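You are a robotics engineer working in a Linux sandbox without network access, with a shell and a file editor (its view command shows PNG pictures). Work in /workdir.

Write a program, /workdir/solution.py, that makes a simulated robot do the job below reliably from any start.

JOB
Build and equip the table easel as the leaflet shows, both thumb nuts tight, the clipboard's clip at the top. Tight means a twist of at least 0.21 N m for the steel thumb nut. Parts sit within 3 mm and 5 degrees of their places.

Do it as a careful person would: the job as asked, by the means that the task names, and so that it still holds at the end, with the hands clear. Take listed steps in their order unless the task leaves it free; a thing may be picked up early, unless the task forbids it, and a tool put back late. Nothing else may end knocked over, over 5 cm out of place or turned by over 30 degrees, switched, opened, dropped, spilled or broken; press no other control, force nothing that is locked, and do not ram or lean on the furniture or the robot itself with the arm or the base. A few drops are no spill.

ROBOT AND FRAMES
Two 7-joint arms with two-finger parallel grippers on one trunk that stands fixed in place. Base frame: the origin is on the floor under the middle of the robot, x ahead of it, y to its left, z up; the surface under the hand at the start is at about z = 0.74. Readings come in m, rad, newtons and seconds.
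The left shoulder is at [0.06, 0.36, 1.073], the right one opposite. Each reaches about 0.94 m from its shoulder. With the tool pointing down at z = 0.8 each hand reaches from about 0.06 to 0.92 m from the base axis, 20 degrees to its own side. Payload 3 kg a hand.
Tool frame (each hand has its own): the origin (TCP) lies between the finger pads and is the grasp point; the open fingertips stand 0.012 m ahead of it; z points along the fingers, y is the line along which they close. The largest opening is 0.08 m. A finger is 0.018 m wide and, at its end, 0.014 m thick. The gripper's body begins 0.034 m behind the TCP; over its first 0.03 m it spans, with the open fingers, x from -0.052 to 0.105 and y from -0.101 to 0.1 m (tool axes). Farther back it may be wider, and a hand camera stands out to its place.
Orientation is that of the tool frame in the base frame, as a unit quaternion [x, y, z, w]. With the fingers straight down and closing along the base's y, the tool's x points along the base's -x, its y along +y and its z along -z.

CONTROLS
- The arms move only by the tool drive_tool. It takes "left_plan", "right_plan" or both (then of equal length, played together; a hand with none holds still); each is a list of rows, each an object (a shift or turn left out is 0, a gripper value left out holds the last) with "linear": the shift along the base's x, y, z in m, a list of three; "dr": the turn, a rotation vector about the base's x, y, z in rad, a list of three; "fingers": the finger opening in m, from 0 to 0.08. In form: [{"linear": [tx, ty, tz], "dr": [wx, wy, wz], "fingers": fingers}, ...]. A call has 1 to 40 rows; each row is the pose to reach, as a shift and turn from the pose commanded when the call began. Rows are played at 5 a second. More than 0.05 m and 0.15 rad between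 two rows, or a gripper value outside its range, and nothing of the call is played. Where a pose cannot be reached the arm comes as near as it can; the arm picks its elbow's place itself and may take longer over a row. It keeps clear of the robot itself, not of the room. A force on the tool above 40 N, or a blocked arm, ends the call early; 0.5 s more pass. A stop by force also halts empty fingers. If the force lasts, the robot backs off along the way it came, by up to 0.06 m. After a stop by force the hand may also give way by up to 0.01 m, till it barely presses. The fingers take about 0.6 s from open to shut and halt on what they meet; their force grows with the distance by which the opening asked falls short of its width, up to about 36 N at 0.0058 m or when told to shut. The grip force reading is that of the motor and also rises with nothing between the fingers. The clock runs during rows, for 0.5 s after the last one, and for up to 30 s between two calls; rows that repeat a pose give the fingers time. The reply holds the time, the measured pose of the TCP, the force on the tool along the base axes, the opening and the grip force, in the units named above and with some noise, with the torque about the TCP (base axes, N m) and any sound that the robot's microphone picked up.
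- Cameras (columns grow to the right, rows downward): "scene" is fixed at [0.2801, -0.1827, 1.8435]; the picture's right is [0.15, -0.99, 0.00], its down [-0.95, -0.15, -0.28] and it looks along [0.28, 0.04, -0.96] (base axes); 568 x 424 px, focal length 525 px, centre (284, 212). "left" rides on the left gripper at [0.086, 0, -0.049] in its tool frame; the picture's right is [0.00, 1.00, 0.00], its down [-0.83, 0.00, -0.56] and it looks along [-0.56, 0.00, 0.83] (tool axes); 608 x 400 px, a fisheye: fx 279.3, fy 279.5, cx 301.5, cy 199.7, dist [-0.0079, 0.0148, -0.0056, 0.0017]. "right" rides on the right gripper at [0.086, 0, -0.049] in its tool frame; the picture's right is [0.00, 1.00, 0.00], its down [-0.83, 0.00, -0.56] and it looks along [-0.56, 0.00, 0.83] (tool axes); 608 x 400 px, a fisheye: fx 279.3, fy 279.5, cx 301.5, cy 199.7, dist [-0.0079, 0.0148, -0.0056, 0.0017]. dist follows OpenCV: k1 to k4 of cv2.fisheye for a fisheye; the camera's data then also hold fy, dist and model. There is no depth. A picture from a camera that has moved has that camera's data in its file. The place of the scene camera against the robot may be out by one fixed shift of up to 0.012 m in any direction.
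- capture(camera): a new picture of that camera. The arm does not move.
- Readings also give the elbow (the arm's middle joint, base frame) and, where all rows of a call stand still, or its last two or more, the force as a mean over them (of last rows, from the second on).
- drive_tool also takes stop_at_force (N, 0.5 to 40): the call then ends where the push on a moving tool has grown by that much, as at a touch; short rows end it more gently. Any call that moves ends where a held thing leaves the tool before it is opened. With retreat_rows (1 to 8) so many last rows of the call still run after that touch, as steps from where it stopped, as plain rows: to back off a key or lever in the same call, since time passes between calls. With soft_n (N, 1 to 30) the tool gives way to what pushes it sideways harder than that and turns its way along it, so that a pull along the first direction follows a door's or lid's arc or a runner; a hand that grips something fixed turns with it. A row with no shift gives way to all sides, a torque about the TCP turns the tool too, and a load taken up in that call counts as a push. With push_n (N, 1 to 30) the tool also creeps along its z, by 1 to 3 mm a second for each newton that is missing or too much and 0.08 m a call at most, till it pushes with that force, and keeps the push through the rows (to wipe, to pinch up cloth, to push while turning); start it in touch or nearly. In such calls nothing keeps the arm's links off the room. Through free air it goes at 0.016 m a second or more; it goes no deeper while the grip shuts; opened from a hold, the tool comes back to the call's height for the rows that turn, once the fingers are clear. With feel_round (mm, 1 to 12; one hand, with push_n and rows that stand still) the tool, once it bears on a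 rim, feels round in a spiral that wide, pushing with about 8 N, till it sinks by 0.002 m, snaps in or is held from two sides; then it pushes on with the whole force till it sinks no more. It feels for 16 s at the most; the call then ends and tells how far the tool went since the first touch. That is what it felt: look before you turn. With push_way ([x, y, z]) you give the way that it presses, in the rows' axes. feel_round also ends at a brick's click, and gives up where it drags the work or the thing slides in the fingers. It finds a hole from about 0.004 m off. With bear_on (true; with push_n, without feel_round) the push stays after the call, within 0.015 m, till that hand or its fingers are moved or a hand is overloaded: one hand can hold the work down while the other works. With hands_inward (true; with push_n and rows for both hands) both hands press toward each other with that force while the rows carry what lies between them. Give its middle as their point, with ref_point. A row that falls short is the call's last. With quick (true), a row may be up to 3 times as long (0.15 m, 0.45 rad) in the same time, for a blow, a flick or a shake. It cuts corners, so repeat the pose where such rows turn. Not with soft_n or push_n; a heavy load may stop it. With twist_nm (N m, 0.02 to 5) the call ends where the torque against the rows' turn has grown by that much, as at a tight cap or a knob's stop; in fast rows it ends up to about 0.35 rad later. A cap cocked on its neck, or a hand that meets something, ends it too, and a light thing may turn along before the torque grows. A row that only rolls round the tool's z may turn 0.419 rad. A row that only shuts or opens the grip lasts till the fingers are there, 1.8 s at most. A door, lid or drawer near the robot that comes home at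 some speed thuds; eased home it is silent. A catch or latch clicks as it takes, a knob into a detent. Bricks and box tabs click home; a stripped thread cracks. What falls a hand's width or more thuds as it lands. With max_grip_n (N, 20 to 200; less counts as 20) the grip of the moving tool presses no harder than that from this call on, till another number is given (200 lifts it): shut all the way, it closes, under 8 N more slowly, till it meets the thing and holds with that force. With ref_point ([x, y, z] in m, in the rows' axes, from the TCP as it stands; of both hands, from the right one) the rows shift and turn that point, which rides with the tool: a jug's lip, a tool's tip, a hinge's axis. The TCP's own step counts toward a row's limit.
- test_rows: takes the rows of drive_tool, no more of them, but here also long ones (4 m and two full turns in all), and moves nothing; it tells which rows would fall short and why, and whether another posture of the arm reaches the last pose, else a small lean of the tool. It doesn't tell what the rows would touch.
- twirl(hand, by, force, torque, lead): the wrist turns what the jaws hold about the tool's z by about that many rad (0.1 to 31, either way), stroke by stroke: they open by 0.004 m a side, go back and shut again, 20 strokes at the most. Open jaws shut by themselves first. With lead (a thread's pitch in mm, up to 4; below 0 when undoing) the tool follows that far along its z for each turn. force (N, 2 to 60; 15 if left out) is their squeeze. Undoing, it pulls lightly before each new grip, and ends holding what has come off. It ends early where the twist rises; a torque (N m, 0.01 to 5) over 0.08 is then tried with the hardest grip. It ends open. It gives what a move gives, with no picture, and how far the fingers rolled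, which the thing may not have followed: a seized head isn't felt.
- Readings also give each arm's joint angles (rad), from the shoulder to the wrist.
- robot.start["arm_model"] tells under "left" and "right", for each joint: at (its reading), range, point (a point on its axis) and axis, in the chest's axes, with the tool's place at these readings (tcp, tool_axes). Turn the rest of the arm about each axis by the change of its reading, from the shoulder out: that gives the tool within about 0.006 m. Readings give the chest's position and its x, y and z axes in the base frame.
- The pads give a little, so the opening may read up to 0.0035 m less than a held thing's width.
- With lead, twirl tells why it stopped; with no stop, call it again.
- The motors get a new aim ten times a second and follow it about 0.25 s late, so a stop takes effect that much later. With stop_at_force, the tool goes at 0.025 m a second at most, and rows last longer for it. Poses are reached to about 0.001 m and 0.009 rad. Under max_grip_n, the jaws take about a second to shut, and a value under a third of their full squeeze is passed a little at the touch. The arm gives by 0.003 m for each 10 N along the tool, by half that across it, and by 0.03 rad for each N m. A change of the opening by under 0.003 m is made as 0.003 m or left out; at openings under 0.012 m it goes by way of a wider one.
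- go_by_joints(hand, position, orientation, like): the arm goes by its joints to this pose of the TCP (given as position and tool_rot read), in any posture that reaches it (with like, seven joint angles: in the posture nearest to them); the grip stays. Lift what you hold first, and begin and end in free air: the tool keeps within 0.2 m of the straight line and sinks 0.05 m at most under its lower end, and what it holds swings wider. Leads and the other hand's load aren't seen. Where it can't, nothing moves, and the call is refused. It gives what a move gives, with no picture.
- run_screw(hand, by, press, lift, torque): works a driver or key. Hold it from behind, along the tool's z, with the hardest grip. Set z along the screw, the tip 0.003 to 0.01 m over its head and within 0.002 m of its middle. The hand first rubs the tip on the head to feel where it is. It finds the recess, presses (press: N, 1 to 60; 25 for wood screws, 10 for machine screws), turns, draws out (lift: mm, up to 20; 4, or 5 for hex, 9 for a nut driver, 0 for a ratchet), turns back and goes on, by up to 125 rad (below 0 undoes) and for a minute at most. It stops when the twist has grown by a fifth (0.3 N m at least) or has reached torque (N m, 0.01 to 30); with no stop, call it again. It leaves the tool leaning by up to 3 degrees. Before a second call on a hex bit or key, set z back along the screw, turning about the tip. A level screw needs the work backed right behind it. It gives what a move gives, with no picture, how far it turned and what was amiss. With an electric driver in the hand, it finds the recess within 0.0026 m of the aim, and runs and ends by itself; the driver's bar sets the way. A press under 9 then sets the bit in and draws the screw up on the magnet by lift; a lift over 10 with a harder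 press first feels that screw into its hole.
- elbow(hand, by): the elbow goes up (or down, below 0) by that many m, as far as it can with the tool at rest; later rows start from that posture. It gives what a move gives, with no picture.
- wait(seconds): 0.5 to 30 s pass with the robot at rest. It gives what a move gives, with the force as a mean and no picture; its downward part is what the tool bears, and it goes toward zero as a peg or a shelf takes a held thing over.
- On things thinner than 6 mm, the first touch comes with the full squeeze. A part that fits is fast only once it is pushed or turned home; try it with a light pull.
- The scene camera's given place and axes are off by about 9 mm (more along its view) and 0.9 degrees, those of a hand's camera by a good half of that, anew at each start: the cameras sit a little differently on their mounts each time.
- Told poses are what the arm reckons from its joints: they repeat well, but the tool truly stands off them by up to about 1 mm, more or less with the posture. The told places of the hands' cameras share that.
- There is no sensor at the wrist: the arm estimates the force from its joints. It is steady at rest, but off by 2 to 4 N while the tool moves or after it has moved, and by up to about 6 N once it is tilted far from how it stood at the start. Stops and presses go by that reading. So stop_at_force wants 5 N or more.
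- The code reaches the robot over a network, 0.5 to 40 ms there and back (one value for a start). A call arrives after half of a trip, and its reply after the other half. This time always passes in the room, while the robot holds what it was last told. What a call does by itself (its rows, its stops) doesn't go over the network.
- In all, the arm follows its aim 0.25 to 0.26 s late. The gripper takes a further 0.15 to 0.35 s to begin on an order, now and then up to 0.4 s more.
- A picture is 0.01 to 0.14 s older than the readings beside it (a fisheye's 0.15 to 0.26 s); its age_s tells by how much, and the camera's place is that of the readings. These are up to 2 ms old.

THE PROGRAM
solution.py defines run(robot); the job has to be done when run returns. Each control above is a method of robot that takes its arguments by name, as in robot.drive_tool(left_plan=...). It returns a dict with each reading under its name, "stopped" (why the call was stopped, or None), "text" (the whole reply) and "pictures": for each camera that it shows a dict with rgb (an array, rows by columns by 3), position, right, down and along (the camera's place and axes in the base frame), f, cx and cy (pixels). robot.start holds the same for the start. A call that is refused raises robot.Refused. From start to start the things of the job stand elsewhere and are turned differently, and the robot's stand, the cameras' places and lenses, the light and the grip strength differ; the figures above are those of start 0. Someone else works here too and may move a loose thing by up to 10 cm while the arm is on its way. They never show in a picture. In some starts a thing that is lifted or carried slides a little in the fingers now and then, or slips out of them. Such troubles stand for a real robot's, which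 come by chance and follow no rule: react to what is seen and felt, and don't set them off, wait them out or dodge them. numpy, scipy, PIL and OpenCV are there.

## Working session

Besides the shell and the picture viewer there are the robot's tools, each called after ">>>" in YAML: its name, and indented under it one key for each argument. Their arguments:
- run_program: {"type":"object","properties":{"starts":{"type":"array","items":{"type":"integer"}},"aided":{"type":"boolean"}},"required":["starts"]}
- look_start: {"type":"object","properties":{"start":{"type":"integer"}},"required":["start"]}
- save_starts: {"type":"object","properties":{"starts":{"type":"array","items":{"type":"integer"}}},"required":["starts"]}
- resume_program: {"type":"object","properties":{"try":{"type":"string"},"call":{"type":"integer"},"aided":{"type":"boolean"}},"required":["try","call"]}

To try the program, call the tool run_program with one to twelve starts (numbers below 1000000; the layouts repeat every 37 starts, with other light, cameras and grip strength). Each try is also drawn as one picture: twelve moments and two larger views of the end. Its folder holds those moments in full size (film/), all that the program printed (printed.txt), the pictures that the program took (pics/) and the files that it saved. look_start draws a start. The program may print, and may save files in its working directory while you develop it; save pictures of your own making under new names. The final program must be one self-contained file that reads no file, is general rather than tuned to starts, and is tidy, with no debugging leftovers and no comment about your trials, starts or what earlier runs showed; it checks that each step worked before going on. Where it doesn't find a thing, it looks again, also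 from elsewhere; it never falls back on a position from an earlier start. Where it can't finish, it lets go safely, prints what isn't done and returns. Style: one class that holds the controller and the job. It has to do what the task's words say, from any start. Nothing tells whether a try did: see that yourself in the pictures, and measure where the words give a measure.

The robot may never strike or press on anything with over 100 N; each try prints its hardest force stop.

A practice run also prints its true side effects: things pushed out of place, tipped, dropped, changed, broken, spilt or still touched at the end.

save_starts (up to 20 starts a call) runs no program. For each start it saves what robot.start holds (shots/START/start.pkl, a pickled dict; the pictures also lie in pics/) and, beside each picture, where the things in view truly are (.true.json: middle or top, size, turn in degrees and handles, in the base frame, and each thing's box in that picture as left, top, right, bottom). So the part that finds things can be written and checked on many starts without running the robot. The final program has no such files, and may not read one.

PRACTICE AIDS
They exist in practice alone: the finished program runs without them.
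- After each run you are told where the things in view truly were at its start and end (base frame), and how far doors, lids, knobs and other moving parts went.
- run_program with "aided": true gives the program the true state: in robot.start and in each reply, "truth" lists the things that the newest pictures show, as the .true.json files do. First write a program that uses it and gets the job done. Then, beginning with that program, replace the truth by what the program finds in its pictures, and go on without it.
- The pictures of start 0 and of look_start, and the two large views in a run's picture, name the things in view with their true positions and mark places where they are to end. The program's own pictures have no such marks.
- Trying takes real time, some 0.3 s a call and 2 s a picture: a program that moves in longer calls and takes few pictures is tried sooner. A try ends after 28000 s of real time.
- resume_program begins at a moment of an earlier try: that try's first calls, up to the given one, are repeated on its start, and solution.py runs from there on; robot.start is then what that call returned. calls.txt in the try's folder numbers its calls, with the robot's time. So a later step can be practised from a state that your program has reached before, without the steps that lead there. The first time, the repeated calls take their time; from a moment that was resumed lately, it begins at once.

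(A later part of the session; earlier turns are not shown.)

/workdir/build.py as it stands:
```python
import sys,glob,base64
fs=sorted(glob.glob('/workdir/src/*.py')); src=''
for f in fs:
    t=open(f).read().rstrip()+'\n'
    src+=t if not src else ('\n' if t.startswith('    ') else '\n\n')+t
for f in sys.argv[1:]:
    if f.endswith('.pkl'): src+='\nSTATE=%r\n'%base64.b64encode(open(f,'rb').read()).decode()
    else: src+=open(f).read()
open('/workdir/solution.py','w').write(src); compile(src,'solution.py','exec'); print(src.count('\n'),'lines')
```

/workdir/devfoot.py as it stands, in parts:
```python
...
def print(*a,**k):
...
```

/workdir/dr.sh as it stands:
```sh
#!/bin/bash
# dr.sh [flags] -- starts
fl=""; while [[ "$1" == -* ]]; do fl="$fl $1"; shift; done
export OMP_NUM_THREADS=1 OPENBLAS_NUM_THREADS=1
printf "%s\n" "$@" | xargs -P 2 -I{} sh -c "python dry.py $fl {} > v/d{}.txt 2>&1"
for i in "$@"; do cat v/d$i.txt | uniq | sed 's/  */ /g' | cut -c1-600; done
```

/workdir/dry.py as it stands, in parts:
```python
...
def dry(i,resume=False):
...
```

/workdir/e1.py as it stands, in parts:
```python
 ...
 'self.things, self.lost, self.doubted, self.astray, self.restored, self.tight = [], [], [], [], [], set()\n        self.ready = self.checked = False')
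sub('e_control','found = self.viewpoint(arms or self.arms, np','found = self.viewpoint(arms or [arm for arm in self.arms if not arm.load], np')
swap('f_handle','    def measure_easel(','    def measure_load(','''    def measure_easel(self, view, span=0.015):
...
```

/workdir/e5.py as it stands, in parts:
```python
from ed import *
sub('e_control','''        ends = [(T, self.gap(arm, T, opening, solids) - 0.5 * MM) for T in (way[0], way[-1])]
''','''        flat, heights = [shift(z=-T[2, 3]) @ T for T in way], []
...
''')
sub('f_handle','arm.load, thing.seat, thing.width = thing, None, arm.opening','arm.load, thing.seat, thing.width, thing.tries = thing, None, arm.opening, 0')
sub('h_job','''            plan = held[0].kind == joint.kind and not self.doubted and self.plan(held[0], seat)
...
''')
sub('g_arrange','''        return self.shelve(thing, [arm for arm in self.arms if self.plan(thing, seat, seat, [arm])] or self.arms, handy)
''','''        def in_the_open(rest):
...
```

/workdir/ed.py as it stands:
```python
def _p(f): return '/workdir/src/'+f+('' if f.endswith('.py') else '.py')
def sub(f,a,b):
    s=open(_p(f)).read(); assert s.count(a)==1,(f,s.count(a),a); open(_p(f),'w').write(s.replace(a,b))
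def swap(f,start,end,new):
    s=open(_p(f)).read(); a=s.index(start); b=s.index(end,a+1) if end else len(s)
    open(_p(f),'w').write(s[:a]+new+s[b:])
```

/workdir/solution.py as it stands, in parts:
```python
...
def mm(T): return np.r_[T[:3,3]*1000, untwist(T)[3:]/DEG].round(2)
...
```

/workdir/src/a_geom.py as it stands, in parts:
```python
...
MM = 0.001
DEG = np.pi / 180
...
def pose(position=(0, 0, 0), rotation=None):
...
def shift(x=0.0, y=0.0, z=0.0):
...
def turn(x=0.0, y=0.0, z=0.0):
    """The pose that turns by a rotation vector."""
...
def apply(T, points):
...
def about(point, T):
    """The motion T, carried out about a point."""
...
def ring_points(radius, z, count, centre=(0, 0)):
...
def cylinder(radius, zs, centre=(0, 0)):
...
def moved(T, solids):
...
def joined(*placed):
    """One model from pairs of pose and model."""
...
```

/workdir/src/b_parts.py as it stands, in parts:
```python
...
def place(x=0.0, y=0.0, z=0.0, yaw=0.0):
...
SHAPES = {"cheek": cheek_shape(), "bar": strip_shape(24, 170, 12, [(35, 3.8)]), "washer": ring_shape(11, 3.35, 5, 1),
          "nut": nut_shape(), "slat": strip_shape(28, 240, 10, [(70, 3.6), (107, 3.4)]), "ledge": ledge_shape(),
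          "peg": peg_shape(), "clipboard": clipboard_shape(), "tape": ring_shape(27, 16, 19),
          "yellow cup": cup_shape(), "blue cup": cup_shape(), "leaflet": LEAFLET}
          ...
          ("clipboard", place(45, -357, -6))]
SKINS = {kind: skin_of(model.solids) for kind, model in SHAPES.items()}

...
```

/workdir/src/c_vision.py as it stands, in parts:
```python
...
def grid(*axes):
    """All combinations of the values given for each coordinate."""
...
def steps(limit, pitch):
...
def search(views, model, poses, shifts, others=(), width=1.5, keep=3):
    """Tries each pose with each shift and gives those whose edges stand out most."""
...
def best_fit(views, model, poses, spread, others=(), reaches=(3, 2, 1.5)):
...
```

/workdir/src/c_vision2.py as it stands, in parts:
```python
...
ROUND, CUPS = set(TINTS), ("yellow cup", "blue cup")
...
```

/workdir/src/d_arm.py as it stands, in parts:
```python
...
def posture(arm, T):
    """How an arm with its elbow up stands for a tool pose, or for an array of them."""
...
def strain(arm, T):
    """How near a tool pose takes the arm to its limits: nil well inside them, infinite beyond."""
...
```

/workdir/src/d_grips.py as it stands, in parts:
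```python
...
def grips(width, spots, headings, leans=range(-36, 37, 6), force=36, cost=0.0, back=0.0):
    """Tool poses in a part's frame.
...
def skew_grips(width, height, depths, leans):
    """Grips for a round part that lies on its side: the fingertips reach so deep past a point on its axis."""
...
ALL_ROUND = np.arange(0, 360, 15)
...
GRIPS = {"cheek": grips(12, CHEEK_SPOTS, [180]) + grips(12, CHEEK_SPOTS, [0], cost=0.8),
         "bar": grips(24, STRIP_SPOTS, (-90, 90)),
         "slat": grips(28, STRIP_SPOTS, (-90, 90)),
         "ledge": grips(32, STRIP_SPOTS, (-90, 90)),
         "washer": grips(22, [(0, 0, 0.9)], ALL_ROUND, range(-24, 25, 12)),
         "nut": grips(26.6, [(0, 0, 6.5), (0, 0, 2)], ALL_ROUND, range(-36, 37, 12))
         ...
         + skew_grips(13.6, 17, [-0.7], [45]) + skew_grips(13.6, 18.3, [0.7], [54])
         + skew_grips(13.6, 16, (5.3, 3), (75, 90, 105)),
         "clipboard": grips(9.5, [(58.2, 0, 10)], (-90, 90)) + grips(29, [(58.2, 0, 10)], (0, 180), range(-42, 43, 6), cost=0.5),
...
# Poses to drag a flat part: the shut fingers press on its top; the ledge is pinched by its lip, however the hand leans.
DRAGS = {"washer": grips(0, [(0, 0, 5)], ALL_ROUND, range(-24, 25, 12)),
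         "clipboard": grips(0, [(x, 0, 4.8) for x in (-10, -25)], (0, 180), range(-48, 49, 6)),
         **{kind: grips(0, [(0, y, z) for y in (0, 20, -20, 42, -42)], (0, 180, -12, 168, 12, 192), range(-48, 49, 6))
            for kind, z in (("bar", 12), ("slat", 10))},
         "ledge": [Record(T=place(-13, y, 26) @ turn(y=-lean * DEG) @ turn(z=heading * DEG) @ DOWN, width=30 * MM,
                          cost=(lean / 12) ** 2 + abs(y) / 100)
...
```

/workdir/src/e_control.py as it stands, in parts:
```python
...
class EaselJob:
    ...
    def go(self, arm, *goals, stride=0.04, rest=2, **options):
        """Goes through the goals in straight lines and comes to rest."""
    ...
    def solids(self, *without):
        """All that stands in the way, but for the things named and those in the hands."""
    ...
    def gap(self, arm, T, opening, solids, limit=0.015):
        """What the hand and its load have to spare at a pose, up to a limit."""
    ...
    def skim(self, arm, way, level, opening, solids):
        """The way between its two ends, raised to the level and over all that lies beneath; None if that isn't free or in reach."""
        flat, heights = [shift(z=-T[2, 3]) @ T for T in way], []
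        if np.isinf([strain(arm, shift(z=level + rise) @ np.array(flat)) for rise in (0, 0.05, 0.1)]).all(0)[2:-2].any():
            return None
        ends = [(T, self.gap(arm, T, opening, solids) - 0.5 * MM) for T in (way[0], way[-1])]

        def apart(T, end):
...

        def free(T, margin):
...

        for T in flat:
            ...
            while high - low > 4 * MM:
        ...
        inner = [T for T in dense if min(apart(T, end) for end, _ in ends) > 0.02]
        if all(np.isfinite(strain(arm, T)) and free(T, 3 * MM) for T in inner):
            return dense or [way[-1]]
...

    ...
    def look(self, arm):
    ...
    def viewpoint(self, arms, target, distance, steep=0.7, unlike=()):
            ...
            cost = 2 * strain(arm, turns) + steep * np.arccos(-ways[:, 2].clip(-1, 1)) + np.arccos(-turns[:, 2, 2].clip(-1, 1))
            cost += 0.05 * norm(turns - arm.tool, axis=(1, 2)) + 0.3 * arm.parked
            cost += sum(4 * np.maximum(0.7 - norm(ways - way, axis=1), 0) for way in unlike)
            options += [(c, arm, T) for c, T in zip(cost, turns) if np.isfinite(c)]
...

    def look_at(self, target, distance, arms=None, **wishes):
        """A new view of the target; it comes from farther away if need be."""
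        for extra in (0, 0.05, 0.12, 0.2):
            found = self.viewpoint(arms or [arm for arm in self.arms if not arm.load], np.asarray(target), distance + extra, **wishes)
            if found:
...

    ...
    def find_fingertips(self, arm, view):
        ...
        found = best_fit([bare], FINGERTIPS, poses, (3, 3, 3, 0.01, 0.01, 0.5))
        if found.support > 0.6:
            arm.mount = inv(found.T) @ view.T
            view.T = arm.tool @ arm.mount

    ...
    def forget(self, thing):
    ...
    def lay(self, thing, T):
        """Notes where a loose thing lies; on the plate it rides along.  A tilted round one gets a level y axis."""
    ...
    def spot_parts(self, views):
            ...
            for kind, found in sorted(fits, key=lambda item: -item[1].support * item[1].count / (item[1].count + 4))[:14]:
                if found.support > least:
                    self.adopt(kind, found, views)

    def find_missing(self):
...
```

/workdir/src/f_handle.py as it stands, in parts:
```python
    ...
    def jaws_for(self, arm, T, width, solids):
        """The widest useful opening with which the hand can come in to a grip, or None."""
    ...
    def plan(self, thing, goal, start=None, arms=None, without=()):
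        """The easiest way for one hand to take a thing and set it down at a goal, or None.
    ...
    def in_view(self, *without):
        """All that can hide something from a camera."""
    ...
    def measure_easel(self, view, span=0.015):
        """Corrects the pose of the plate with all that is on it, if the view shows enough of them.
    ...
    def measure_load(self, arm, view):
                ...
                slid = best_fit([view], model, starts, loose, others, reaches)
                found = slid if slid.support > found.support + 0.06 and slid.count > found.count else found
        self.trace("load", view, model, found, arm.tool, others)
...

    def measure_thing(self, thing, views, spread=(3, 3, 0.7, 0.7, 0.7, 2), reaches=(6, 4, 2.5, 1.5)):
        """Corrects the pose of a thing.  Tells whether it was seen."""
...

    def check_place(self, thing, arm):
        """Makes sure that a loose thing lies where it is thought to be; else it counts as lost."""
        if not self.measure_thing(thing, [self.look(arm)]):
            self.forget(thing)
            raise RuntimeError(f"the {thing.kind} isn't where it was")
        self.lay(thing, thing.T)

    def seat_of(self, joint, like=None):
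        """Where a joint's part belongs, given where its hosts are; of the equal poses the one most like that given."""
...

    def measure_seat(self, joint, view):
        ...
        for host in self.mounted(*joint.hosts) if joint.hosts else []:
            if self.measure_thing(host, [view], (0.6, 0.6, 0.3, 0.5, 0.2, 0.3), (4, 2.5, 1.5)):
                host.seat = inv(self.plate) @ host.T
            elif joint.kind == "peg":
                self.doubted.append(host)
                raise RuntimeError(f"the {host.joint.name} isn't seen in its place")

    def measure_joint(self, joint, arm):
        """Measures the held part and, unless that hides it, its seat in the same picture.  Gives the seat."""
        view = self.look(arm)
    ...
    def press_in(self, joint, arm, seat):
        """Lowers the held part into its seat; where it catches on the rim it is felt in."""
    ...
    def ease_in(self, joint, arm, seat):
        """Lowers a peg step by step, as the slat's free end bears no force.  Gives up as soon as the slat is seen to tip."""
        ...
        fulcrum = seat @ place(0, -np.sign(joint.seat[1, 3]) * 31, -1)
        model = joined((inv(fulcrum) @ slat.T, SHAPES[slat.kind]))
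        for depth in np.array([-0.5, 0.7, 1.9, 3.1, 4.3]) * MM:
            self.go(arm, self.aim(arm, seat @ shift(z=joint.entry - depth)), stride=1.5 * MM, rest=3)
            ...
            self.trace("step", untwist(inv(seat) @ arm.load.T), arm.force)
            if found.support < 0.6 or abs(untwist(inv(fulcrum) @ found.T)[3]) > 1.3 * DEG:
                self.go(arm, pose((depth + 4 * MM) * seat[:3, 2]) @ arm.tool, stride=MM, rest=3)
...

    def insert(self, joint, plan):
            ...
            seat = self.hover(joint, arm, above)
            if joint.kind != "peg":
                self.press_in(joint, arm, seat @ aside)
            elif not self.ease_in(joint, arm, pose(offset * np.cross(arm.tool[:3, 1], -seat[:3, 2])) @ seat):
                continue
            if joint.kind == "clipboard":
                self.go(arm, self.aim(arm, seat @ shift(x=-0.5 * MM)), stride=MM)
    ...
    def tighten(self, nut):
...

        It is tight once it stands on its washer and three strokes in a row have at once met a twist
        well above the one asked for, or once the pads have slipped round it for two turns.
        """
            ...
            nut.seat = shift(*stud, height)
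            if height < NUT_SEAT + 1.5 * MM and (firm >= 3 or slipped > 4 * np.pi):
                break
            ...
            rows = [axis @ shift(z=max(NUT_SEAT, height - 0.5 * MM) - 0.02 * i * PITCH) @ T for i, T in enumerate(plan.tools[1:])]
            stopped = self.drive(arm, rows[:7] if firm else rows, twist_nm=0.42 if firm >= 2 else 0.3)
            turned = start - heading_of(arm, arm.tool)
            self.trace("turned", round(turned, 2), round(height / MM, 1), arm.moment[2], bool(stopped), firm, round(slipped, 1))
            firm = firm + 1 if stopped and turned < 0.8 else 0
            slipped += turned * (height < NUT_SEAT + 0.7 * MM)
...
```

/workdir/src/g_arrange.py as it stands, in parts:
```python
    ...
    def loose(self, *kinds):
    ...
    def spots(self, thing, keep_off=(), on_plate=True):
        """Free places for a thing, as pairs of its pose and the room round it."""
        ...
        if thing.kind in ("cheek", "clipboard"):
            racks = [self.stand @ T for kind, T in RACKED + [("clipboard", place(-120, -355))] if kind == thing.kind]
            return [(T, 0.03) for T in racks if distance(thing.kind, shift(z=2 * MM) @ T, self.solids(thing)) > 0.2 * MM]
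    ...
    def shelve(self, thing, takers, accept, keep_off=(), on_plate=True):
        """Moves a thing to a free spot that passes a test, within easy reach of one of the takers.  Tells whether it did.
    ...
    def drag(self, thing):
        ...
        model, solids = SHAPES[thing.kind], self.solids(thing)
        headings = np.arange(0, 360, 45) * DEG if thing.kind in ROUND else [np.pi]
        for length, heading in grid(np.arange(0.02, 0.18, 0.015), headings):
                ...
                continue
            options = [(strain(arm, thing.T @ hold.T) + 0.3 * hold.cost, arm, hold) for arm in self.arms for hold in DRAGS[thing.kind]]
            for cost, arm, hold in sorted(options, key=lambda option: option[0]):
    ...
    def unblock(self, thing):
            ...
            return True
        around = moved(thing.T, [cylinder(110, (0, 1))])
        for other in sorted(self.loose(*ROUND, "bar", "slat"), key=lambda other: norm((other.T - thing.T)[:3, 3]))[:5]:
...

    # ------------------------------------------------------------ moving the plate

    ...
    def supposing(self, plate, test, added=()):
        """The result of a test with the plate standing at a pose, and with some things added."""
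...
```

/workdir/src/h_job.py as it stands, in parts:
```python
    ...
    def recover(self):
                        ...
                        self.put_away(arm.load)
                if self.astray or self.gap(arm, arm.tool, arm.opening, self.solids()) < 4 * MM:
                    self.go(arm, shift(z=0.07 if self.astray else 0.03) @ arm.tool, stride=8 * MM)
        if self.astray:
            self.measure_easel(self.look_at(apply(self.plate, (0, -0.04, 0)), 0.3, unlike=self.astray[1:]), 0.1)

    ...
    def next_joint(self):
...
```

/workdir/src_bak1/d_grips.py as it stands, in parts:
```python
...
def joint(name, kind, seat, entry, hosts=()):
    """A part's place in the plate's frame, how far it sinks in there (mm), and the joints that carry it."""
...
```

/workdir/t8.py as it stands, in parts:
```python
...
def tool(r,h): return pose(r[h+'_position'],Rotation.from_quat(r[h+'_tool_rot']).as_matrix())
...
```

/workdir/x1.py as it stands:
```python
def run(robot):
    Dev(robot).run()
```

```bash
cd /workdir; cp -r src src_bak4; cat > /tmp/e.py <<'E'
from ed import *
sub('d_grips','skew_grips(13.6, 16, (5.3, 3), (75, 90, 105))','skew_grips(13.6, 16, (5.3, 3), (75, 83, 90, 97, 105))')
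# nuts: a last stroke
sub('f_handle','''        It is tight once it stands on its washer and three strokes in a row have at once met a twist
        well above the one asked for, or once the pads have slipped round it for two turns.''','''        It is tight once it stands on its washer and three strokes in a row have at once met a twist well
        above the one asked for, with a harder one to follow, or once the pads have slipped round it for two turns.''')
sub('f_handle','(firm >= 3 or slipped','(firm > 3 or slipped')
sub('f_handle','twist_nm=0.42 if firm >= 2 else 0.3)','twist_nm=(0.3, 0.3, 0.42, 0.55)[firm % 4])')
sub('f_handle','firm = firm + 1 if stopped and turned < 0.8 else 0','firm = firm % 4 + 1 if firm == 3 or stopped and turned < 0.8 else 0')
# a held part counts as slid only if enough of it is seen
sub('f_handle','slid.support > found.support + 0.06 and slid.count > found.count else','slid.support > found.support + 0.06 and slid.count > max(found.count, 12) else')
# routes out of a strained pose
sub('e_control','''        if np.isinf([strain(arm, shift(z=level + rise) @ np.array(flat)) for rise in (0, 0.05, 0.1)]).all(0)[2:-2].any():
            return None
        ends =''','''
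        def in_reach(efforts):
            able = np.isfinite(np.r_[strain(arm, way[0]), efforts])
            return len(able) == 1 or able[able.argmax():].all()

        if not in_reach(np.min([strain(arm, shift(z=level + rise) @ np.array(flat)) for rise in (0, 0.05, 0.1)], 0)[2:-2]):
            return None
        ends =''')
sub('e_control','if all(np.isfinite(strain(arm, T)) and free(T, 3 * MM) for T in inner):','if in_reach([strain(arm, T) for T in inner]) and all(free(T, 3 * MM) for T in inner):')
sub('g_arrange','''            options = [(strain(arm, thing.T @ hold.T) + 0.3 * hold.cost, arm, hold) for arm in self.arms for hold in DRAGS[thing.kind]]''',
'''            options = [(strain(arm, np.array(stages) @ thing.T @ hold.T).max() + 0.3 * hold.cost, arm, hold)
                       for arm in self.arms for hold in DRAGS[thing.kind]]''')
sub('f_handle','''        """Makes sure that a loose thing lies where it is thought to be; else it counts as lost."""
        if not self.measure_thing(thing, [self.look(arm)]):
            self.forget(thing)
            raise RuntimeError(f"the {thing.kind} isn't where it was")
        self.lay(thing, thing.T)
''','''        """Makes sure that a loose thing lies where it is thought to be, a long one roughly so; else it counts as lost."""
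        views, expected = [self.look(arm)], thing.T
        seen = self.measure_thing(thing, views)
        if not seen and rough and thing.kind not in ROUND:
            poses = [about(arm.tool[:3, 3], turn(z=a)) @ expected for a in steps(9, 1) * DEG]
            poses = search(views, SHAPES[thing.kind], poses, grid(*[steps(0.018, 0.0015)] * 2, [0]), self.in_view(thing), 2)
            thing.T = best_fit(views, SHAPES[thing.kind], poses, (3, 3, 0.7, 0.7, 0.7, 2), self.in_view(thing)).T
            seen = self.measure_thing(thing, views)
        if not seen:
            thing.T = expected
            self.forget(thing)
            raise RuntimeError(f"the {thing.kind} isn't where it was")
        self.lay(thing, thing.T)
'''.replace("and rough and","and").replace(", a long one roughly so;",", or near it;"))
E
PYTHONPATH=. python /tmp/e.py; sed -n 1,244p src/c_vision.py | grep -n "^def \|\"\"\"" ; grep -n "def search" -A32 src/c_vision.py; grep -n "def best_fit" -A8 src/c_vision.py
```

```text
9:def make_view(picture):
10:    """A picture with its camera; T is the camera's pose as told."""
18:def project(view, points):
28:def rays(view, pixels):
40:def at_height(view, pixels, z):
45:def in_frame(view, pixels, margin=4):
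53:def sample(image, pixels):
54:    """The image's values at sub-pixel places."""
62:def visible_edges(view, model, T, others=(), margin=4):
63:    """The model's edge samples that the view shows, in the view's frame of reference."""
73:def edge_normals(view, edges):
74:    """Pixels of edge samples, the unit normals there and the sign of the expected step in brightness."""
82:def contrast(before, after, sign):
83:    """The size of a step between two colours (nil against the expected sign), and the level to weigh it by."""
90:def measure_edges(view, edges, reach):
91:    """Finds each edge sample within some pixels along its normal.
94:    """
113:def jacobian(points, slopes, T):
114:    """How the edge offsets change with a twist in the frame T."""
118:def solve(J, offsets, weights, error, spread, scale):
119:    """A robust least-squares step, with a prior that the sum of error and step be within the spread."""
128:def in_units(spread):
129:    """A spread given in millimetres and degrees, in metres and radians."""
133:def fit(views, model, T, spread, others=(), reaches=(5, 3, 2, 1.5), prior=None):
134:    """Refines a pose on the model's edges, each of which may be a little off.
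138:    """
166:def grid(*axes):
167:    """All combinations of the values given for each coordinate."""
171:def steps(limit, pitch):
175:def search(views, model, poses, shifts, others=(), width=1.5, keep=3):
176:    """Tries each pose with each shift and gives those whose edges stand out most."""
193:def best_fit(views, model, poses, spread, others=(), reaches=(3, 2, 1.5)):
197:def plan_picture(view, xs, ys, z):
198:    """The view's colours on a level grid, and where they are valid."""
205:def plate_guess(views, z):
206:    """The middle of the bluest-green patch of the plate's size."""
220:def calibrate(views, T, others):
221:    """Finds the camera's place on its hand from the fingertips and the plate, whose pose T is refined with it."""
175:def search(views, model, poses, shifts, others=(), width=1.5, keep=3):
176-    """Tries each pose with each shift and gives those whose edges stand out most."""
177-    found = []
178-    for T in poses:
179-        total, count = np.zeros(len(shifts)), 0
180-        for view in views:
181-            edges = visible_edges(view, model, T, others)
182-            edges = edges[::1 + len(edges) // 150]
183-            if len(edges):
184-                _, normals, sign = edge_normals(view, edges)
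185-                pixels = project(view, edges[:, :3] + shifts[:, None])
186-                size, level = contrast(*(sample(view.image, pixels + k * width * normals) for k in (-1, 1)), sign)
187-                total += np.tanh(size / level / 0.25).sum(1)
188-                count += len(edges)
189-        found.append((total.max() / (count + 5), pose(shifts[total.argmax()]) @ T))
190-    return [T for _, T in sorted(found, key=lambda item: -item[0])[:keep]]
191-
192-
193-def best_fit(views, model, poses, spread, others=(), reaches=(3, 2, 1.5)):
194-    return max((fit(views, model, T, spread, others, reaches) for T in poses), key=lambda result: result.support)
195-
196-
197-def plan_picture(view, xs, ys, z):
198-    """The view's colours on a level grid, and where they are valid."""
199-    points = grid(xs, ys, [z])
200-    pixels = project(view, points)
201-    valid = in_frame(view, pixels) & ~hidden(view.T[:3, 3], points, view.blinds, 2 * MM)
202-    return sample(view.image, pixels).reshape(len(xs), len(ys), 3), valid.reshape(len(xs), len(ys))
203-
204-
205-def plate_guess(views, z):
206-    """The middle of the bluest-green patch of the plate's size."""
207-    pitch = 8 * MM
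193:def best_fit(views, model, poses, spread, others=(), reaches=(3, 2, 1.5)):
194-    return max((fit(views, model, T, spread, others, reaches) for T in poses), key=lambda result: result.support)
195-
196-
197-def plan_picture(view, xs, ys, z):
198-    """The view's colours on a level grid, and where they are valid."""
199-    points = grid(xs, ys, [z])
200-    pixels = project(view, points)
201-    valid = in_frame(view, pixels) & ~hidden(view.T[:3, 3], points, view.blinds, 2 * MM)
```

```bash
cd /workdir; cat > /tmp/e.py <<'E'
from ed import *
swap('f_handle','''        """Makes sure that a loose thing lies''','''    def seat_of(''','''        """Makes sure that a loose thing lies where it is thought to be; else it counts as lost."""
        if not self.measure_thing(thing, [self.look(arm)]):
            self.forget(thing)
            raise RuntimeError(f"the {thing.kind} isn't where it was")
        self.lay(thing, thing.T)

''')
sub('f_handle','''spread=(3, 3, 0.7, 0.7, 0.7, 2), reaches=(6, 4, 2.5, 1.5)):''','''spread=(3, 3, 0.7, 0.7, 0.7, 2), reaches=(6, 4, 2.5, 1.5), least=0.6):''')
sub('f_handle','''        if found.support > 0.6:
            thing.T = found.T
        return found.support > 0.6''','''        if found.support > least:
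            thing.T = found.T
        return found.support > least''')
sub('f_handle','''(0.6, 0.6, 0.3, 0.5, 0.2, 0.3), (4, 2.5, 1.5)):''','''(0.6, 0.6, 0.3, 0.5, 0.2, 0.3), (4, 2.5, 1.5), 0.48):''')
sub('f_handle','''        model = joined((inv(fulcrum) @ slat.T, SHAPES[slat.kind]))
''','''        model, supports = joined((inv(fulcrum) @ slat.T, SHAPES[slat.kind])), []
''')
sub('f_handle','''            if found.support < 0.6 or abs(untwist''','''            supports.append(found.support)
            if found.support < max(0.4, supports[0] - 0.22) or abs(untwist''')
sub('f_handle','''            if joint.kind != "peg":
                self.press_in(joint, arm, seat @ aside)
            elif not self.ease_in(joint, arm, pose(offset * np.cross(arm.tool[:3, 1], -seat[:3, 2])) @ seat):
                continue
''','''            if joint.kind == "peg":
                if self.ease_in(joint, arm, pose(offset * np.cross(arm.tool[:3, 1], -seat[:3, 2])) @ seat):
                    return seat
                continue
            self.press_in(joint, arm, seat @ aside)
''')
sub('h_job','''                if self.astray or self.gap(arm, arm.tool, arm.opening, self.solids()) < 4 * MM:
                    self.go(arm, shift(z=0.07 if self.astray else 0.03) @ arm.tool, stride=8 * MM)
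        if self.astray:
            self.measure_easel(self.look_at(apply(self.plate, (0, -0.04, 0)), 0.3, unlike=self.astray[1:]), 0.1)''',
'''                cramped = self.gap(arm, arm.tool, arm.opening, self.solids()) < 4 * MM
                if (self.astray or cramped) and (arm.tool - self.stand)[2, 3] < 0.17:
                    self.go(arm, shift(z=0.07 if self.astray else 0.03) @ arm.tool, stride=8 * MM)
        if self.astray:
            self.measure_easel(self.look_at(apply(self.plate, (0, -0.04, 0)), 0.3, self.arms, unlike=self.astray[1:]), 0.1)''')
sub('e_control','''+ 0.3 * arm.parked
''','''+ 0.3 * arm.parked + 3 * bool(arm.load)
''')
sub('e_control','''arms or [arm for arm in self.arms if not arm.load], np''','''arms or self.arms, np''')
sub('h_job',''', 0.3, self.arms, unlike''',''', 0.3, unlike''')
E
PYTHONPATH=. python /tmp/e.py; cat > t.py <<'E'
from st import *
for i,kind in ((24,'washer'),(27,'washer'),(19,'washer'),(23,'clipboard')):
    j=dry(i,True); jt=j.next_joint(); print(i,jt.name,mm(j.stand)[:2],mm(inv(j.stand)@j.plate)); seat=j.seat_of(jt)
    for t in j.things:
        if not t.joint: print(t.kind,mm(inv(j.stand)@t.T)[[0,1,2,5]],end='; ')
    w=j.loose(kind)[0]
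    print('\ngrippable',[bool(j.plan(w,w.T,arms=[a])) for a in j.arms],'servable',[bool(j.plan(w,seat,seat,[a])) for a in j.arms],'direct',bool(j.plan(w,seat)))
E
python t.py
```

```text
24 right washer [675. -77.] [0. 0. 0. 0. 0. 0.]
slat [-20. 277.  -6.   0.]; slat [ 41. 277.  -6.   0.]; ledge [105. 277.  -6.   0.]; clipboard [  45. -357.   -6.    0.]; leaflet [165. -70.   0.   0.]; peg [-116. -246.  -16.    0.]; blue cup [-192.  364.  -16.    0.]; peg [ -32. -224.  -16.    0.]; washer [ 18.  300.  -16.5   0. ]; yellow cup [-193.  263.  -16.    0.]; tape [-175.    52.   -16.5    0. ]; nut [-170.   -8.  -16.    0.]; nut [-170.  -70.  -16.    0.]; 
grippable [False, False] servable [False, True] direct False
27 right washer [675.  23.] [-20.  -15.    0.    0.    0.   -2.5]
slat [-20. 277.  -6.   0.]; slat [ 41. 277.  -6.   0.]; ledge [105. 277.  -6.   0.]; clipboard [  45. -357.   -6.    0.]; leaflet [165. -70.   0.   0.]; peg [-202. -241.  -16.    0.]; washer [  6.  251.  -16.5   0. ]; blue cup [-190.  394.  -16.    0.]; peg [-187. -286.  -16.    0.]; yellow cup [-160.  279.  -16.    0.]; tape [-189.   207.   -16.5    0. ]; nut [-154.  -10.  -16.    0.]; nut [-189. -110.  -16.    0.]; 
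grippable [False, False] servable [True, True] direct False
19 right washer [ 775. -127.] [-85.  -20.    0.    0.    0.   32.5]
slat [-20. 277.  -6.   0.]; slat [ 41. 277.  -6.   0.]; ledge [105. 277.  -6.   0.]; clipboard [  45. -357.   -6.    0.]; leaflet [165. -70.   0.   0.]; peg [ -51. -251.  -16.    0.]; blue cup [-102.   416.5  -17.7  -89.1]; peg [  46. -221.  -16.    0.]; washer [-44.  188.  -16.5   0. ]; yellow cup [-178.  268.  -16.    0.]; tape [-142.   179.   -16.5    0. ]; nut [-180.4  130.6  -16.     0. ]; nut [-106.4 -162.1    0.    32.5]; 
grippable [False, False] servable [False, True] direct False
23 clipboard [ 775. -177.] [ 0.  0.  0.  0.  0. -0.]
clipboard [  45. -357.   -6.    0.]; leaflet [165. -70.   0.   0.]; blue cup [-163.  401.  -16.    0.]; yellow cup [-160.  279.  -16.    0.]; tape [-160.   187.   -16.5    0. ]; 
grippable [False, True] servable [False, True] direct False
```

```bash
cd /workdir; cat > /tmp/e.py <<'E'
from ed import *
sub('d_grips','''DRAGS = {"washer": grips(0, [(0, 0, 5)], ALL_ROUND, range(-24, 25, 12)),''','''DRAGS = {"washer": grips(0, [(0, 0, 5), *ring_points(4.5, 5, 8) / MM], ALL_ROUND, range(-24, 25, 12)),''')
sub('g_arrange','headings = np.arange(0, 360, 45) * DEG if','headings = np.arange(0, 360, 22.5) * DEG if')
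swap('g_arrange','''        around = moved(thing.T, [cylinder(110''','''    # ------------------------------------------------------------ moving the plate''','''        around = moved(thing.T, [cylinder(35, (0, 1))])
        for other in sorted(self.loose(*ROUND, "bar", "slat"), key=lambda other: norm((other.T - thing.T)[:3, 3]))[:6]:
            def helps(*spots):
                added = [Record(kind=other.kind, T=spot, seat=None, joint=None) for spot in spots]
                return self.supposing(self.plate, lambda: self.plan(thing, thing.T, without=[other]), added)

            if other is not thing and helps() and self.shelve(other, self.arms, helps, around, on_plate=False):
                return True
        return False

''')
E
PYTHONPATH=. python /tmp/e.py; cat > t.py <<'E'
from st import *
j=dry(23,True); jt=j.next_joint(); seat=j.seat_of(jt); w=j.loose('clipboard')[0]; a=j.arms[1]
alt=j.stand@place(-120,-355)
print([mm(inv(j.stand)@T) for T,_ in j.spots(w)], bool(j.plan(w,alt)), bool(j.plan(w,seat,alt)))
for name,P in (('rack',w.T),('alt',alt),('seat',seat)):
    S=j.solids(w)+moved(P,SHAPES['clipboard'].solids)
    print(name,[(i,round(float(strain(a,P@g.T)+strain(a,shift(z=0.04)@P@g.T)),1)) for i,g in enumerate(GRIPS['clipboard']) if np.isfinite(strain(a,P@g.T)+strain(a,shift(z=0.04)@P@g.T)) and j.jaws_for(a,P@g.T,g.width,S)])
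for i,g in enumerate(GRIPS['clipboard']):
    p=posture(a,w.T@g.T)
    if p.stretch<0.73: print(i,g.T[:3,2],'st %.3f bend %.2f roll %.2f'%(p.stretch,p.bend,p.roll),j.jaws_for(a,w.T@g.T,g.width,j.solids()))
E
python t.py
```

```text
[array([  45., -357.,   -6.,    0.,    0.,    0.]), array([-120., -355.,    0.,    0.,    0.,    0.])] False True
rack [(29, 0.5), (30, 1.1)]
alt [(3, 1.6), (4, 0.8), (5, 0.3), (6, 0.1), (7, 0.0), (8, 0.0), (9, 0.0), (10, 0.0), (11, 0.0), (12, 0.0), (14, 0.0), (15, 0.0), (16, 0.0), (17, 0.0), (18, 0.0), (19, 0.0), (20, 0.0), (21, 0.0), (22, 0.0), (23, 0.0), (24, 0.0), (25, 0.0), (31, 0.5), (32, 0.0), (33, 0.0), (34, 0.0), (35, 0.0), (36, 0.0), (37, 0.3), (38, 1.3), (43, 3.0), (44, 2.0), (45, 1.7), (46, 1.8), (47, 1.9)]
seat [(7, 2.0), (8, 0.9), (9, 0.3), (10, 0.1), (11, 0.0), (12, 0.1), (16, 0.2), (17, 0.4), (18, 0.3), (19, 0.1), (20, 0.0), (21, 0.0), (22, 0.0), (23, 0.0), (24, 0.0), (25, 0.0), (32, 1.0), (33, 0.1), (34, 0.0), (35, 0.0), (36, 0.0), (37, 0.4), (38, 1.6), (43, 1.7), (44, 0.5), (45, 0.1), (46, 0.0), (47, 0.0), (48, 0.1), (49, 1.0)]
26 [ 0.67  0.   -0.74] st 0.671 bend 0.11 roll -0.41 None
27 [ 0.59  0.   -0.81] st 0.672 bend 0.20 roll 0.08 None
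28 [ 0.5   0.   -0.87] st 0.677 bend 0.33 roll 0.30 None
29 [ 0.41  0.   -0.91] st 0.687 bend 0.49 roll 0.43 0.045
30 [ 0.31  0.   -0.95] st 0.700 bend 0.67 roll 0.49 0.045
31 [ 0.21  0.   -0.98] st 0.716 bend 0.92 roll 0.54 0.045
50 [ 0.21 -0.   -0.98] st 0.716 bend 0.92 roll -2.60 0.045
51 [ 0.31 -0.   -0.95] st 0.700 bend 0.67 roll -2.65 0.045
52 [ 0.41 -0.   -0.91] st 0.687 bend 0.49 roll -2.72 0.045
53 [ 0.5  -0.   -0.87] st 0.677 bend 0.33 roll -2.84 0.045
54 [ 0.59 -0.   -0.81] st 0.672 bend 0.20 roll -3.06 0.045
55 [ 0.67 -0.   -0.74] st 0.671 bend 0.11 roll 2.73 0.045
```

```bash
cd /workdir; cat > /tmp/e.py <<'E'
from ed import *
sub('g_arrange','''RACKED + [("clipboard", place(-120, -355))] if''','''RACKED + RESTS if''')
sub('b_parts','''SKINS = {''','''RESTS = [("clipboard", place(10, -357, -6)), ("clipboard", place(-120, -355))]
SKINS = {''')
E
PYTHONPATH=. python /tmp/e.py; time ./dr.sh -r 23 24 27 19
```

```text
23 [ 775. -177.]
The easel is built and equipped.
 t=1081 cpu=33 PLATE [-70. -10. 17.5]; shelve washer r [-73 9 0]; drag washer l [-14. 14.]; shelve nut r [-22 24 0]; by r [-55 70 30] 0.095; PLATE [0. 0. 0.]; by r [-55 70 30] 0.095; shelve slat l [-192 21 -16]; drag ledge l [-65. 0.]; shelve clipboard r [ 10 -357 -6]
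24 [675. -77.]
The easel is built and equipped.
 t=962 cpu=84 drag washer l [ -8. -18.]; shelve washer l [-87 176 -16]
27 [655. 8.]
The easel is built and equipped.
 t=987 cpu=89 PLATE [-20. -15. -2.5]; by l [-55 -70 30] 0.042; drag washer l [ 0. 20.]; PLATE [0. 0. 0.]; by l [-55 -70 30] 0.044
19 [ 690. -147.]
The easel is built and equipped.
 t=1097 cpu=80 PLATE [-85. -20. 32.5]; shelve washer r [-73 -15 0]; shelve nut r [-180 131 -16]; shelve nut r [ -94 -108 0]; by r [-55 70 30] 0.095; drag washer l [-18. 8.]; PLATE [0. 0. 0.]; by r [-55 70 30] 0.095; drag ledge l [-50. 0.]; shelve clipboard r [-120 -355 0]; shelve blue cup l [-169 250 -16]
real	2m47.287s
user	4m48.991s
sys	0m0.787s
```

```bash
cd /workdir; python build.py devfoot.py x1.py
```

```text
2160 lines
```

>>> run_program:
  starts: [43,51,53,57,38,40]
  aided: true

```text
start 43: the program ran to its end; ended at 1543 s after 765 calls; force stops 0; side effects: none; picture: runs/027_start43/film.png
truly, at the start (base frame, m): black clamp bar middle [0.695, 0.3, 0.765], turned -90.0 degrees; lipped easel ledge middle [0.88, 0.3, 0.773], turned -90.0 degrees; easel cheek middle [0.69, -0.335, 0.802], turned -180.0 degrees; easel slat middle [0.755, 0.3, 0.764], turned -90.0 degrees; red stop peg middle [0.755, -0.201, 0.763], turned -38.0 degrees; nylon washer middle [0.664, 0.177, 0.751], turned 69.0 degrees; blue water cup middle [0.595, 0.402, 0.772], turned 132.0 degrees; easel cheek middle [0.62, -0.335, 0.802], turned -180.0 degrees; easel slat middle [0.816, 0.3, 0.764], turned -90.0 degrees; red stop peg middle [0.634, -0.198, 0.763], turned 25.0 degrees; nylon washer middle [0.729, 0.207, 0.751], turned -113.0 degrees; yellow water cup middle [0.634, 0.287, 0.772], turned 116.0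 degrees; green low-tack tape middle [0.583, 0.203, 0.758], turned 46.0 degrees; sketch clipboard middle [0.82, -0.335, 0.771], turned -90.0 degrees; steel thumb nut middle [0.583, 0.019, 0.757], turned -137.0 degrees; steel thumb nut middle [0.605, -0.047, 0.757], turned -90.0 degrees
truly, at the end (base frame, m): black clamp bar middle [0.878, 0.023, 0.787], turned -90.0 degrees; lipped easel ledge middle [0.685, 0.024, 0.809], turned -90.0 degrees; easel cheek middle [0.786, 0.093, 0.802], turned -90.0 degrees; easel slat middle [0.749, 0.023, 0.823], turned -90.0 degrees; red stop peg middle [0.807, 0.13, 0.855], turned -40.0 degrees; blue water cup middle [0.698, -0.141, 0.776], turned -78.0 degrees; easel cheek middle [0.785, -0.047, 0.801], turned -90.0 degrees; easel slat middle [0.81, 0.023, 0.845], turned -90.0 degrees; red stop peg middle [0.806, -0.083, 0.855], turned 26.0 degrees; yellow water cup middle [0.774, -0.141, 0.776], turned -140.0 degrees; green low-tack tape middle [0.856, -0.141, 0.774], turned 16.0 degrees; sketch clipboard middle [0.742, 0.023, 0.839], turned -90.0 degrees; steel thumb nut middle [0.879, 0.058, 0.806], turned -179.0 degrees; steel thumb nut middle [0.879, -0.012, 0.806], turned -160.0 degrees
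The easel is built and equipped.

start 51: the program ran to its end; ended at 1210 s after 612 calls; force stops 0; side effects: none; picture: runs/027_start51/film.png
truly, at the start (base frame, m): black clamp bar middle [0.745, 0.15, 0.765], turned -90.0 degrees; lipped easel ledge middle [0.93, 0.15, 0.773], turned -90.0 degrees; easel cheek middle [0.74, -0.485, 0.802], turned -180.0 degrees; easel slat middle [0.805, 0.15, 0.764], turned -90.0 degrees; red stop peg middle [0.673, -0.282, 0.763], turned -62.0 degrees; nylon washer middle [0.72, 0.232, 0.751], turned -27.0 degrees; blue water cup middle [0.624, 0.251, 0.772], turned 171.0 degrees; easel cheek middle [0.67, -0.485, 0.802], turned -180.0 degrees; easel slat middle [0.866, 0.15, 0.764], turned -90.0 degrees; red stop peg middle [0.644, -0.391, 0.763], turned -4.0 degrees; nylon washer middle [0.655, -0.075, 0.751], turned -90.0 degrees; yellow water cup middle [0.665, 0.152, 0.772], turned -90.0 degrees; green low-tack tape middle [0.674, 0.07, 0.758], turned 131.0 degrees; sketch clipboard middle [0.87, -0.485, 0.771], turned -90.0 degrees; steel thumb nut middle [0.655, -0.135, 0.757], turned -90.0 degrees; steel thumb nut middle [0.622, -0.215, 0.757], turned -133.0 degrees
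truly, at the end (base frame, m): black clamp bar middle [0.927, -0.127, 0.787], turned -90.0 degrees; lipped easel ledge middle [0.93, 0.151, 0.773], turned -90.0 degrees; easel cheek middle [0.834, -0.057, 0.802], turned -90.0 degrees; easel slat middle [0.755, 0.145, 0.764], turned -90.0 degrees; red stop peg middle [0.673, -0.282, 0.763], turned -62.0 degrees; blue water cup middle [0.624, 0.251, 0.772], turned 171.0 degrees; easel cheek middle [0.835, -0.197, 0.801], turned -90.0 degrees; easel slat middle [0.866, 0.151, 0.764], turned -90.0 degrees; red stop peg middle [0.644, -0.39, 0.763], turned -4.0 degrees; nylon washer middle [0.927, -0.092, 0.795], turned -79.0 degrees; yellow water cup middle [0.665, 0.152, 0.772], turned -90.0 degrees; green low-tack tape middle [0.646, 0.077, 0.758], turned 131.0 degrees; sketch clipboard middle [0.87, -0.484, 0.771], turned -90.0 degrees; steel thumb nut middle [0.928, -0.162, 0.806], turned 44.0 degrees; steel thumb nut middle [0.928, -0.092, 0.806], turned 156.0 degrees
giving up: a step failed too often
not done: middle slat, top slat, ledge, left peg, right peg, clipboard, tape, yellow cup, blue cup

start 53: the program ran to its end; ended at 2667 s after 1315 calls; force stops 0; side effects: none; picture: runs/027_start53/film.png
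truly, at the start (base frame, m): black clamp bar middle [0.645, 0.2, 0.765], turned -90.0 degrees; lipped easel ledge middle [0.83, 0.2, 0.773], turned -90.0 degrees; easel cheek middle [0.64, -0.435, 0.802], turned 180.0 degrees; easel slat middle [0.705, 0.2, 0.764], turned -90.0 degrees; red stop peg middle [0.628, -0.299, 0.763], turned 135.0 degrees; nylon washer middle [0.555, 0.03, 0.751], turned -90.0 degrees; blue water cup middle [0.566, 0.349, 0.769], turned -52.0 degrees; easel cheek middle [0.57, -0.435, 0.802], turned 180.0 degrees; easel slat middle [0.766, 0.2, 0.764], turned -90.0 degrees; red stop peg middle [0.584, -0.247, 0.756], turned -91.0 degrees; nylon washer middle [0.555, -0.025, 0.751], turned -90.0 degrees; yellow water cup middle [0.565, 0.202, 0.772], turned -90.0 degrees; green low-tack tape middle [0.572, 0.1, 0.758], turned -43.0 degrees; sketch clipboard middle [0.77, -0.435, 0.771], turned -90.0 degrees; steel thumb nut middle [0.539, -0.085, 0.757], turned 159.0 degrees; steel thumb nut middle [0.504, -0.132, 0.751], turned -18.0 degrees
truly, at the end (base frame, m): black clamp bar middle [0.828, -0.078, 0.787], turned -89.0 degrees; lipped easel ledge middle [0.635, -0.078, 0.809], turned -90.0 degrees; easel cheek middle [0.735, -0.008, 0.802], turned -90.0 degrees; easel slat middle [0.698, -0.078, 0.823], turned -90.0 degrees; red stop peg middle [0.756, 0.03, 0.855], turned 166.0 degrees; nylon washer middle [0.827, -0.042, 0.795], turned 90.0 degrees; blue water cup middle [0.566, 0.351, 0.768], turned -53.0 degrees; easel cheek middle [0.735, -0.148, 0.801], turned -90.0 degrees; easel slat middle [0.76, -0.077, 0.845], turned -90.0 degrees; red stop peg middle [0.756, -0.184, 0.854], turned -16.0 degrees; yellow water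 cup middle [0.565, 0.202, 0.772], turned -90.0 degrees; green low-tack tape middle [0.62, 0.072, 0.758], turned -38.0 degrees; sketch clipboard middle [0.77, -0.435, 0.771], turned -90.0 degrees; steel thumb nut middle [0.828, -0.042, 0.806], turned -131.0 degrees; steel thumb nut middle [0.828, -0.112, 0.806], turned -30.0 degrees
giving up: a step failed too often
not done: clipboard, tape, yellow cup, blue cup

start 57: the program ran to its end; ended at 1076 s after 470 calls; force stops 0; side effects: none; picture: runs/027_start57/film.png
truly, at the start (base frame, m): black clamp bar middle [0.595, 0.15, 0.765], turned -90.0 degrees; lipped easel ledge middle [0.78, 0.15, 0.773], turned -90.0 degrees; easel cheek middle [0.59, -0.485, 0.802], turned 180.0 degrees; easel slat middle [0.655, 0.15, 0.764], turned -90.0 degrees; red stop peg middle [0.519, -0.31, 0.768], turned -52.0 degrees; nylon washer middle [0.741, 0.141, 0.751], turned 12.0 degrees; blue water cup middle [0.542, 0.245, 0.772], turned -9.0 degrees; easel cheek middle [0.52, -0.485, 0.802], turned 180.0 degrees; easel slat middle [0.716, 0.15, 0.764], turned -90.0 degrees; red stop peg middle [0.691, -0.359, 0.763], turned 167.0 degrees; nylon washer middle [0.481, -0.014, 0.751], turned -89.0 degrees; yellow water cup middle [0.529, 0.137, 0.772], turned 179.0 degrees; green low-tack tape middle [0.515, 0.06, 0.758], turned -90.0 degrees; sketch clipboard middle [0.72, -0.485, 0.771], turned -90.0 degrees; steel thumb nut middle [0.505, -0.135, 0.757], turned -90.0 degrees; steel thumb nut middle [0.482, -0.206, 0.757], turned 160.0 degrees
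truly, at the end (base frame, m): black clamp bar middle [0.778, -0.126, 0.787], turned -90.0 degrees; lipped easel ledge middle [0.585, -0.126, 0.809], turned -90.0 degrees; easel cheek middle [0.686, -0.057, 0.802], turned -90.0 degrees; easel slat middle [0.649, -0.127, 0.823], turned -90.0 degrees; red stop peg middle [0.534, -0.31, 0.756], turned -90.0 degrees; nylon washer middle [0.778, -0.163, 0.795], turned 28.0 degrees; blue water cup middle [0.542, 0.245, 0.772], turned -9.0 degrees; easel cheek middle [0.686, -0.197, 0.801], turned -90.0 degrees; easel slat middle [0.711, -0.127, 0.845], turned -90.0 degrees; red stop peg middle [0.708, -0.02, 0.855], turned 166.0 degrees; nylon washer middle [0.779, -0.092, 0.795], turned 16.0 degrees; yellow water cup middle [0.529, 0.137, 0.772], turned 179.0 degrees; green low-tack tape middle [0.515, 0.06, 0.758], turned -90.0 degrees; sketch clipboard middle [0.72, -0.485, 0.771], turned -90.0 degrees; steel thumb nut middle [0.778, -0.092, 0.806], turned -52.0 degrees; steel thumb nut middle [0.778, -0.162, 0.806], turned -170.0 degrees
giving up: a step failed too often
not done: right peg, clipboard, tape, yellow cup, blue cup

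start 38: the program ran to its end; ended at 1772 s after 836 calls; force stops 0; side effects: none; picture: runs/027_start38/film.png
truly, at the start (base frame, m): black clamp bar middle [0.695, 0.2, 0.765], turned -90.0 degrees; lipped easel ledge middle [0.88, 0.2, 0.773], turned -90.0 degrees; easel cheek middle [0.69, -0.435, 0.802], turned -180.0 degrees; easel slat middle [0.755, 0.2, 0.764], turned -90.0 degrees; red stop peg middle [0.637, -0.247, 0.763], turned -17.0 degrees; nylon washer middle [0.619, -0.023, 0.751], turned -160.0 degrees; blue water cup middle [0.552, 0.284, 0.769], turned 15.0 degrees; easel cheek middle [0.62, -0.435, 0.802], turned -180.0 degrees; easel slat middle [0.816, 0.2, 0.764], turned -90.0 degrees; red stop peg middle [0.729, -0.34, 0.763], turned -101.0 degrees; nylon washer middle [0.728, 0.181, 0.751], turned 137.0 degrees; yellow water cup middle [0.629, 0.211, 0.772], turned -5.0 degrees; green low-tack tape middle [0.615, 0.11, 0.758], turned -90.0 degrees; sketch clipboard middle [0.82, -0.435, 0.771], turned -90.0 degrees; steel thumb nut middle [0.605, -0.085, 0.757], turned -90.0 degrees; steel thumb nut middle [0.556, -0.221, 0.75], turned -60.0 degrees
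truly, at the end (base frame, m): black clamp bar middle [0.878, -0.075, 0.787], turned -90.0 degrees; lipped easel ledge middle [0.685, -0.076, 0.809], turned -90.0 degrees; easel cheek middle [0.786, -0.006, 0.802], turned -90.0 degrees; easel slat middle [0.749, -0.076, 0.823], turned -90.0 degrees; red stop peg middle [0.807, -0.183, 0.855], turned -62.0 degrees; nylon washer middle [0.878, -0.041, 0.795], turned 67.0 degrees; blue water cup middle [0.699, -0.241, 0.776], turned 13.0 degrees; easel cheek middle [0.786, -0.146, 0.801], turned -90.0 degrees; easel slat middle [0.811, -0.076, 0.845], turned -90.0 degrees; red stop peg middle [0.807, 0.031, 0.855], turned -143.0 degrees; yellow water cup middle [0.774, -0.241, 0.776], turned 9.0 degrees; green low-tack tape middle [0.857, -0.24, 0.774], turned -1.0 degrees; sketch clipboard middle [0.742, -0.076, 0.839], turned -90.0 degrees; steel thumb nut middle [0.879, -0.041, 0.806], turned -4.0 degrees; steel thumb nut middle [0.879, -0.111, 0.806], turned 7.0 degrees
The easel is built and equipped.

start 40: the program ran to its end; ended at 1397 s after 687 calls; force stops 0; side effects: none; picture: runs/027_start40/film.png
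truly, at the start (base frame, m): black clamp bar middle [0.695, 0.3, 0.765], turned -90.0 degrees; lipped easel ledge middle [0.88, 0.3, 0.773], turned -90.0 degrees; easel cheek middle [0.69, -0.335, 0.802], turned -180.0 degrees; easel slat middle [0.755, 0.3, 0.764], turned -90.0 degrees; red stop peg middle [0.72, -0.26, 0.763], turned 26.0 degrees; nylon washer middle [0.783, 0.277, 0.751], turned 139.0 degrees; blue water cup middle [0.581, 0.399, 0.772], turned 157.0 degrees; easel cheek middle [0.62, -0.335, 0.802], turned -180.0 degrees; easel slat middle [0.816, 0.3, 0.764], turned -90.0 degrees; red stop peg middle [0.579, -0.279, 0.763], turned 70.0 degrees; nylon washer middle [0.583, 0.162, 0.751], turned 99.0 degrees; yellow water cup middle [0.615, 0.302, 0.772], turned -90.0 degrees; green low-tack tape middle [0.641, 0.217, 0.758], turned -84.0 degrees; sketch clipboard middle [0.82, -0.335, 0.771], turned -90.0 degrees; steel thumb nut middle [0.605, 0.015, 0.757], turned -90.0 degrees; steel thumb nut middle [0.572, -0.035, 0.757], turned -80.0 degrees
truly, at the end (base frame, m): black clamp bar middle [0.878, 0.022, 0.787], turned -90.0 degrees; lipped easel ledge middle [0.685, 0.023, 0.809], turned -90.0 degrees; easel cheek middle [0.785, 0.093, 0.802], turned -90.0 degrees; easel slat middle [0.748, 0.023, 0.823], turned -90.0 degrees; red stop peg middle [0.807, -0.085, 0.855], turned 27.0 degrees; blue water cup middle [0.698, -0.142, 0.776], turned -53.0 degrees; easel cheek middle [0.785, -0.047, 0.801], turned -90.0 degrees; easel slat middle [0.81, 0.022, 0.845], turned -90.0 degrees; red stop peg middle [0.806, 0.129, 0.855], turned 25.0 degrees; yellow water cup middle [0.774, -0.142, 0.776], turned 30.0 degrees; green low-tack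 tape middle [0.856, -0.142, 0.774], turned -85.0 degrees; sketch clipboard middle [0.742, 0.022, 0.838], turned -90.0 degrees; steel thumb nut middle [0.879, -0.012, 0.806], turned 177.0 degrees; steel thumb nut middle [0.879, 0.058, 0.806], turned -117.0 degrees
The easel is built and equipped.
```

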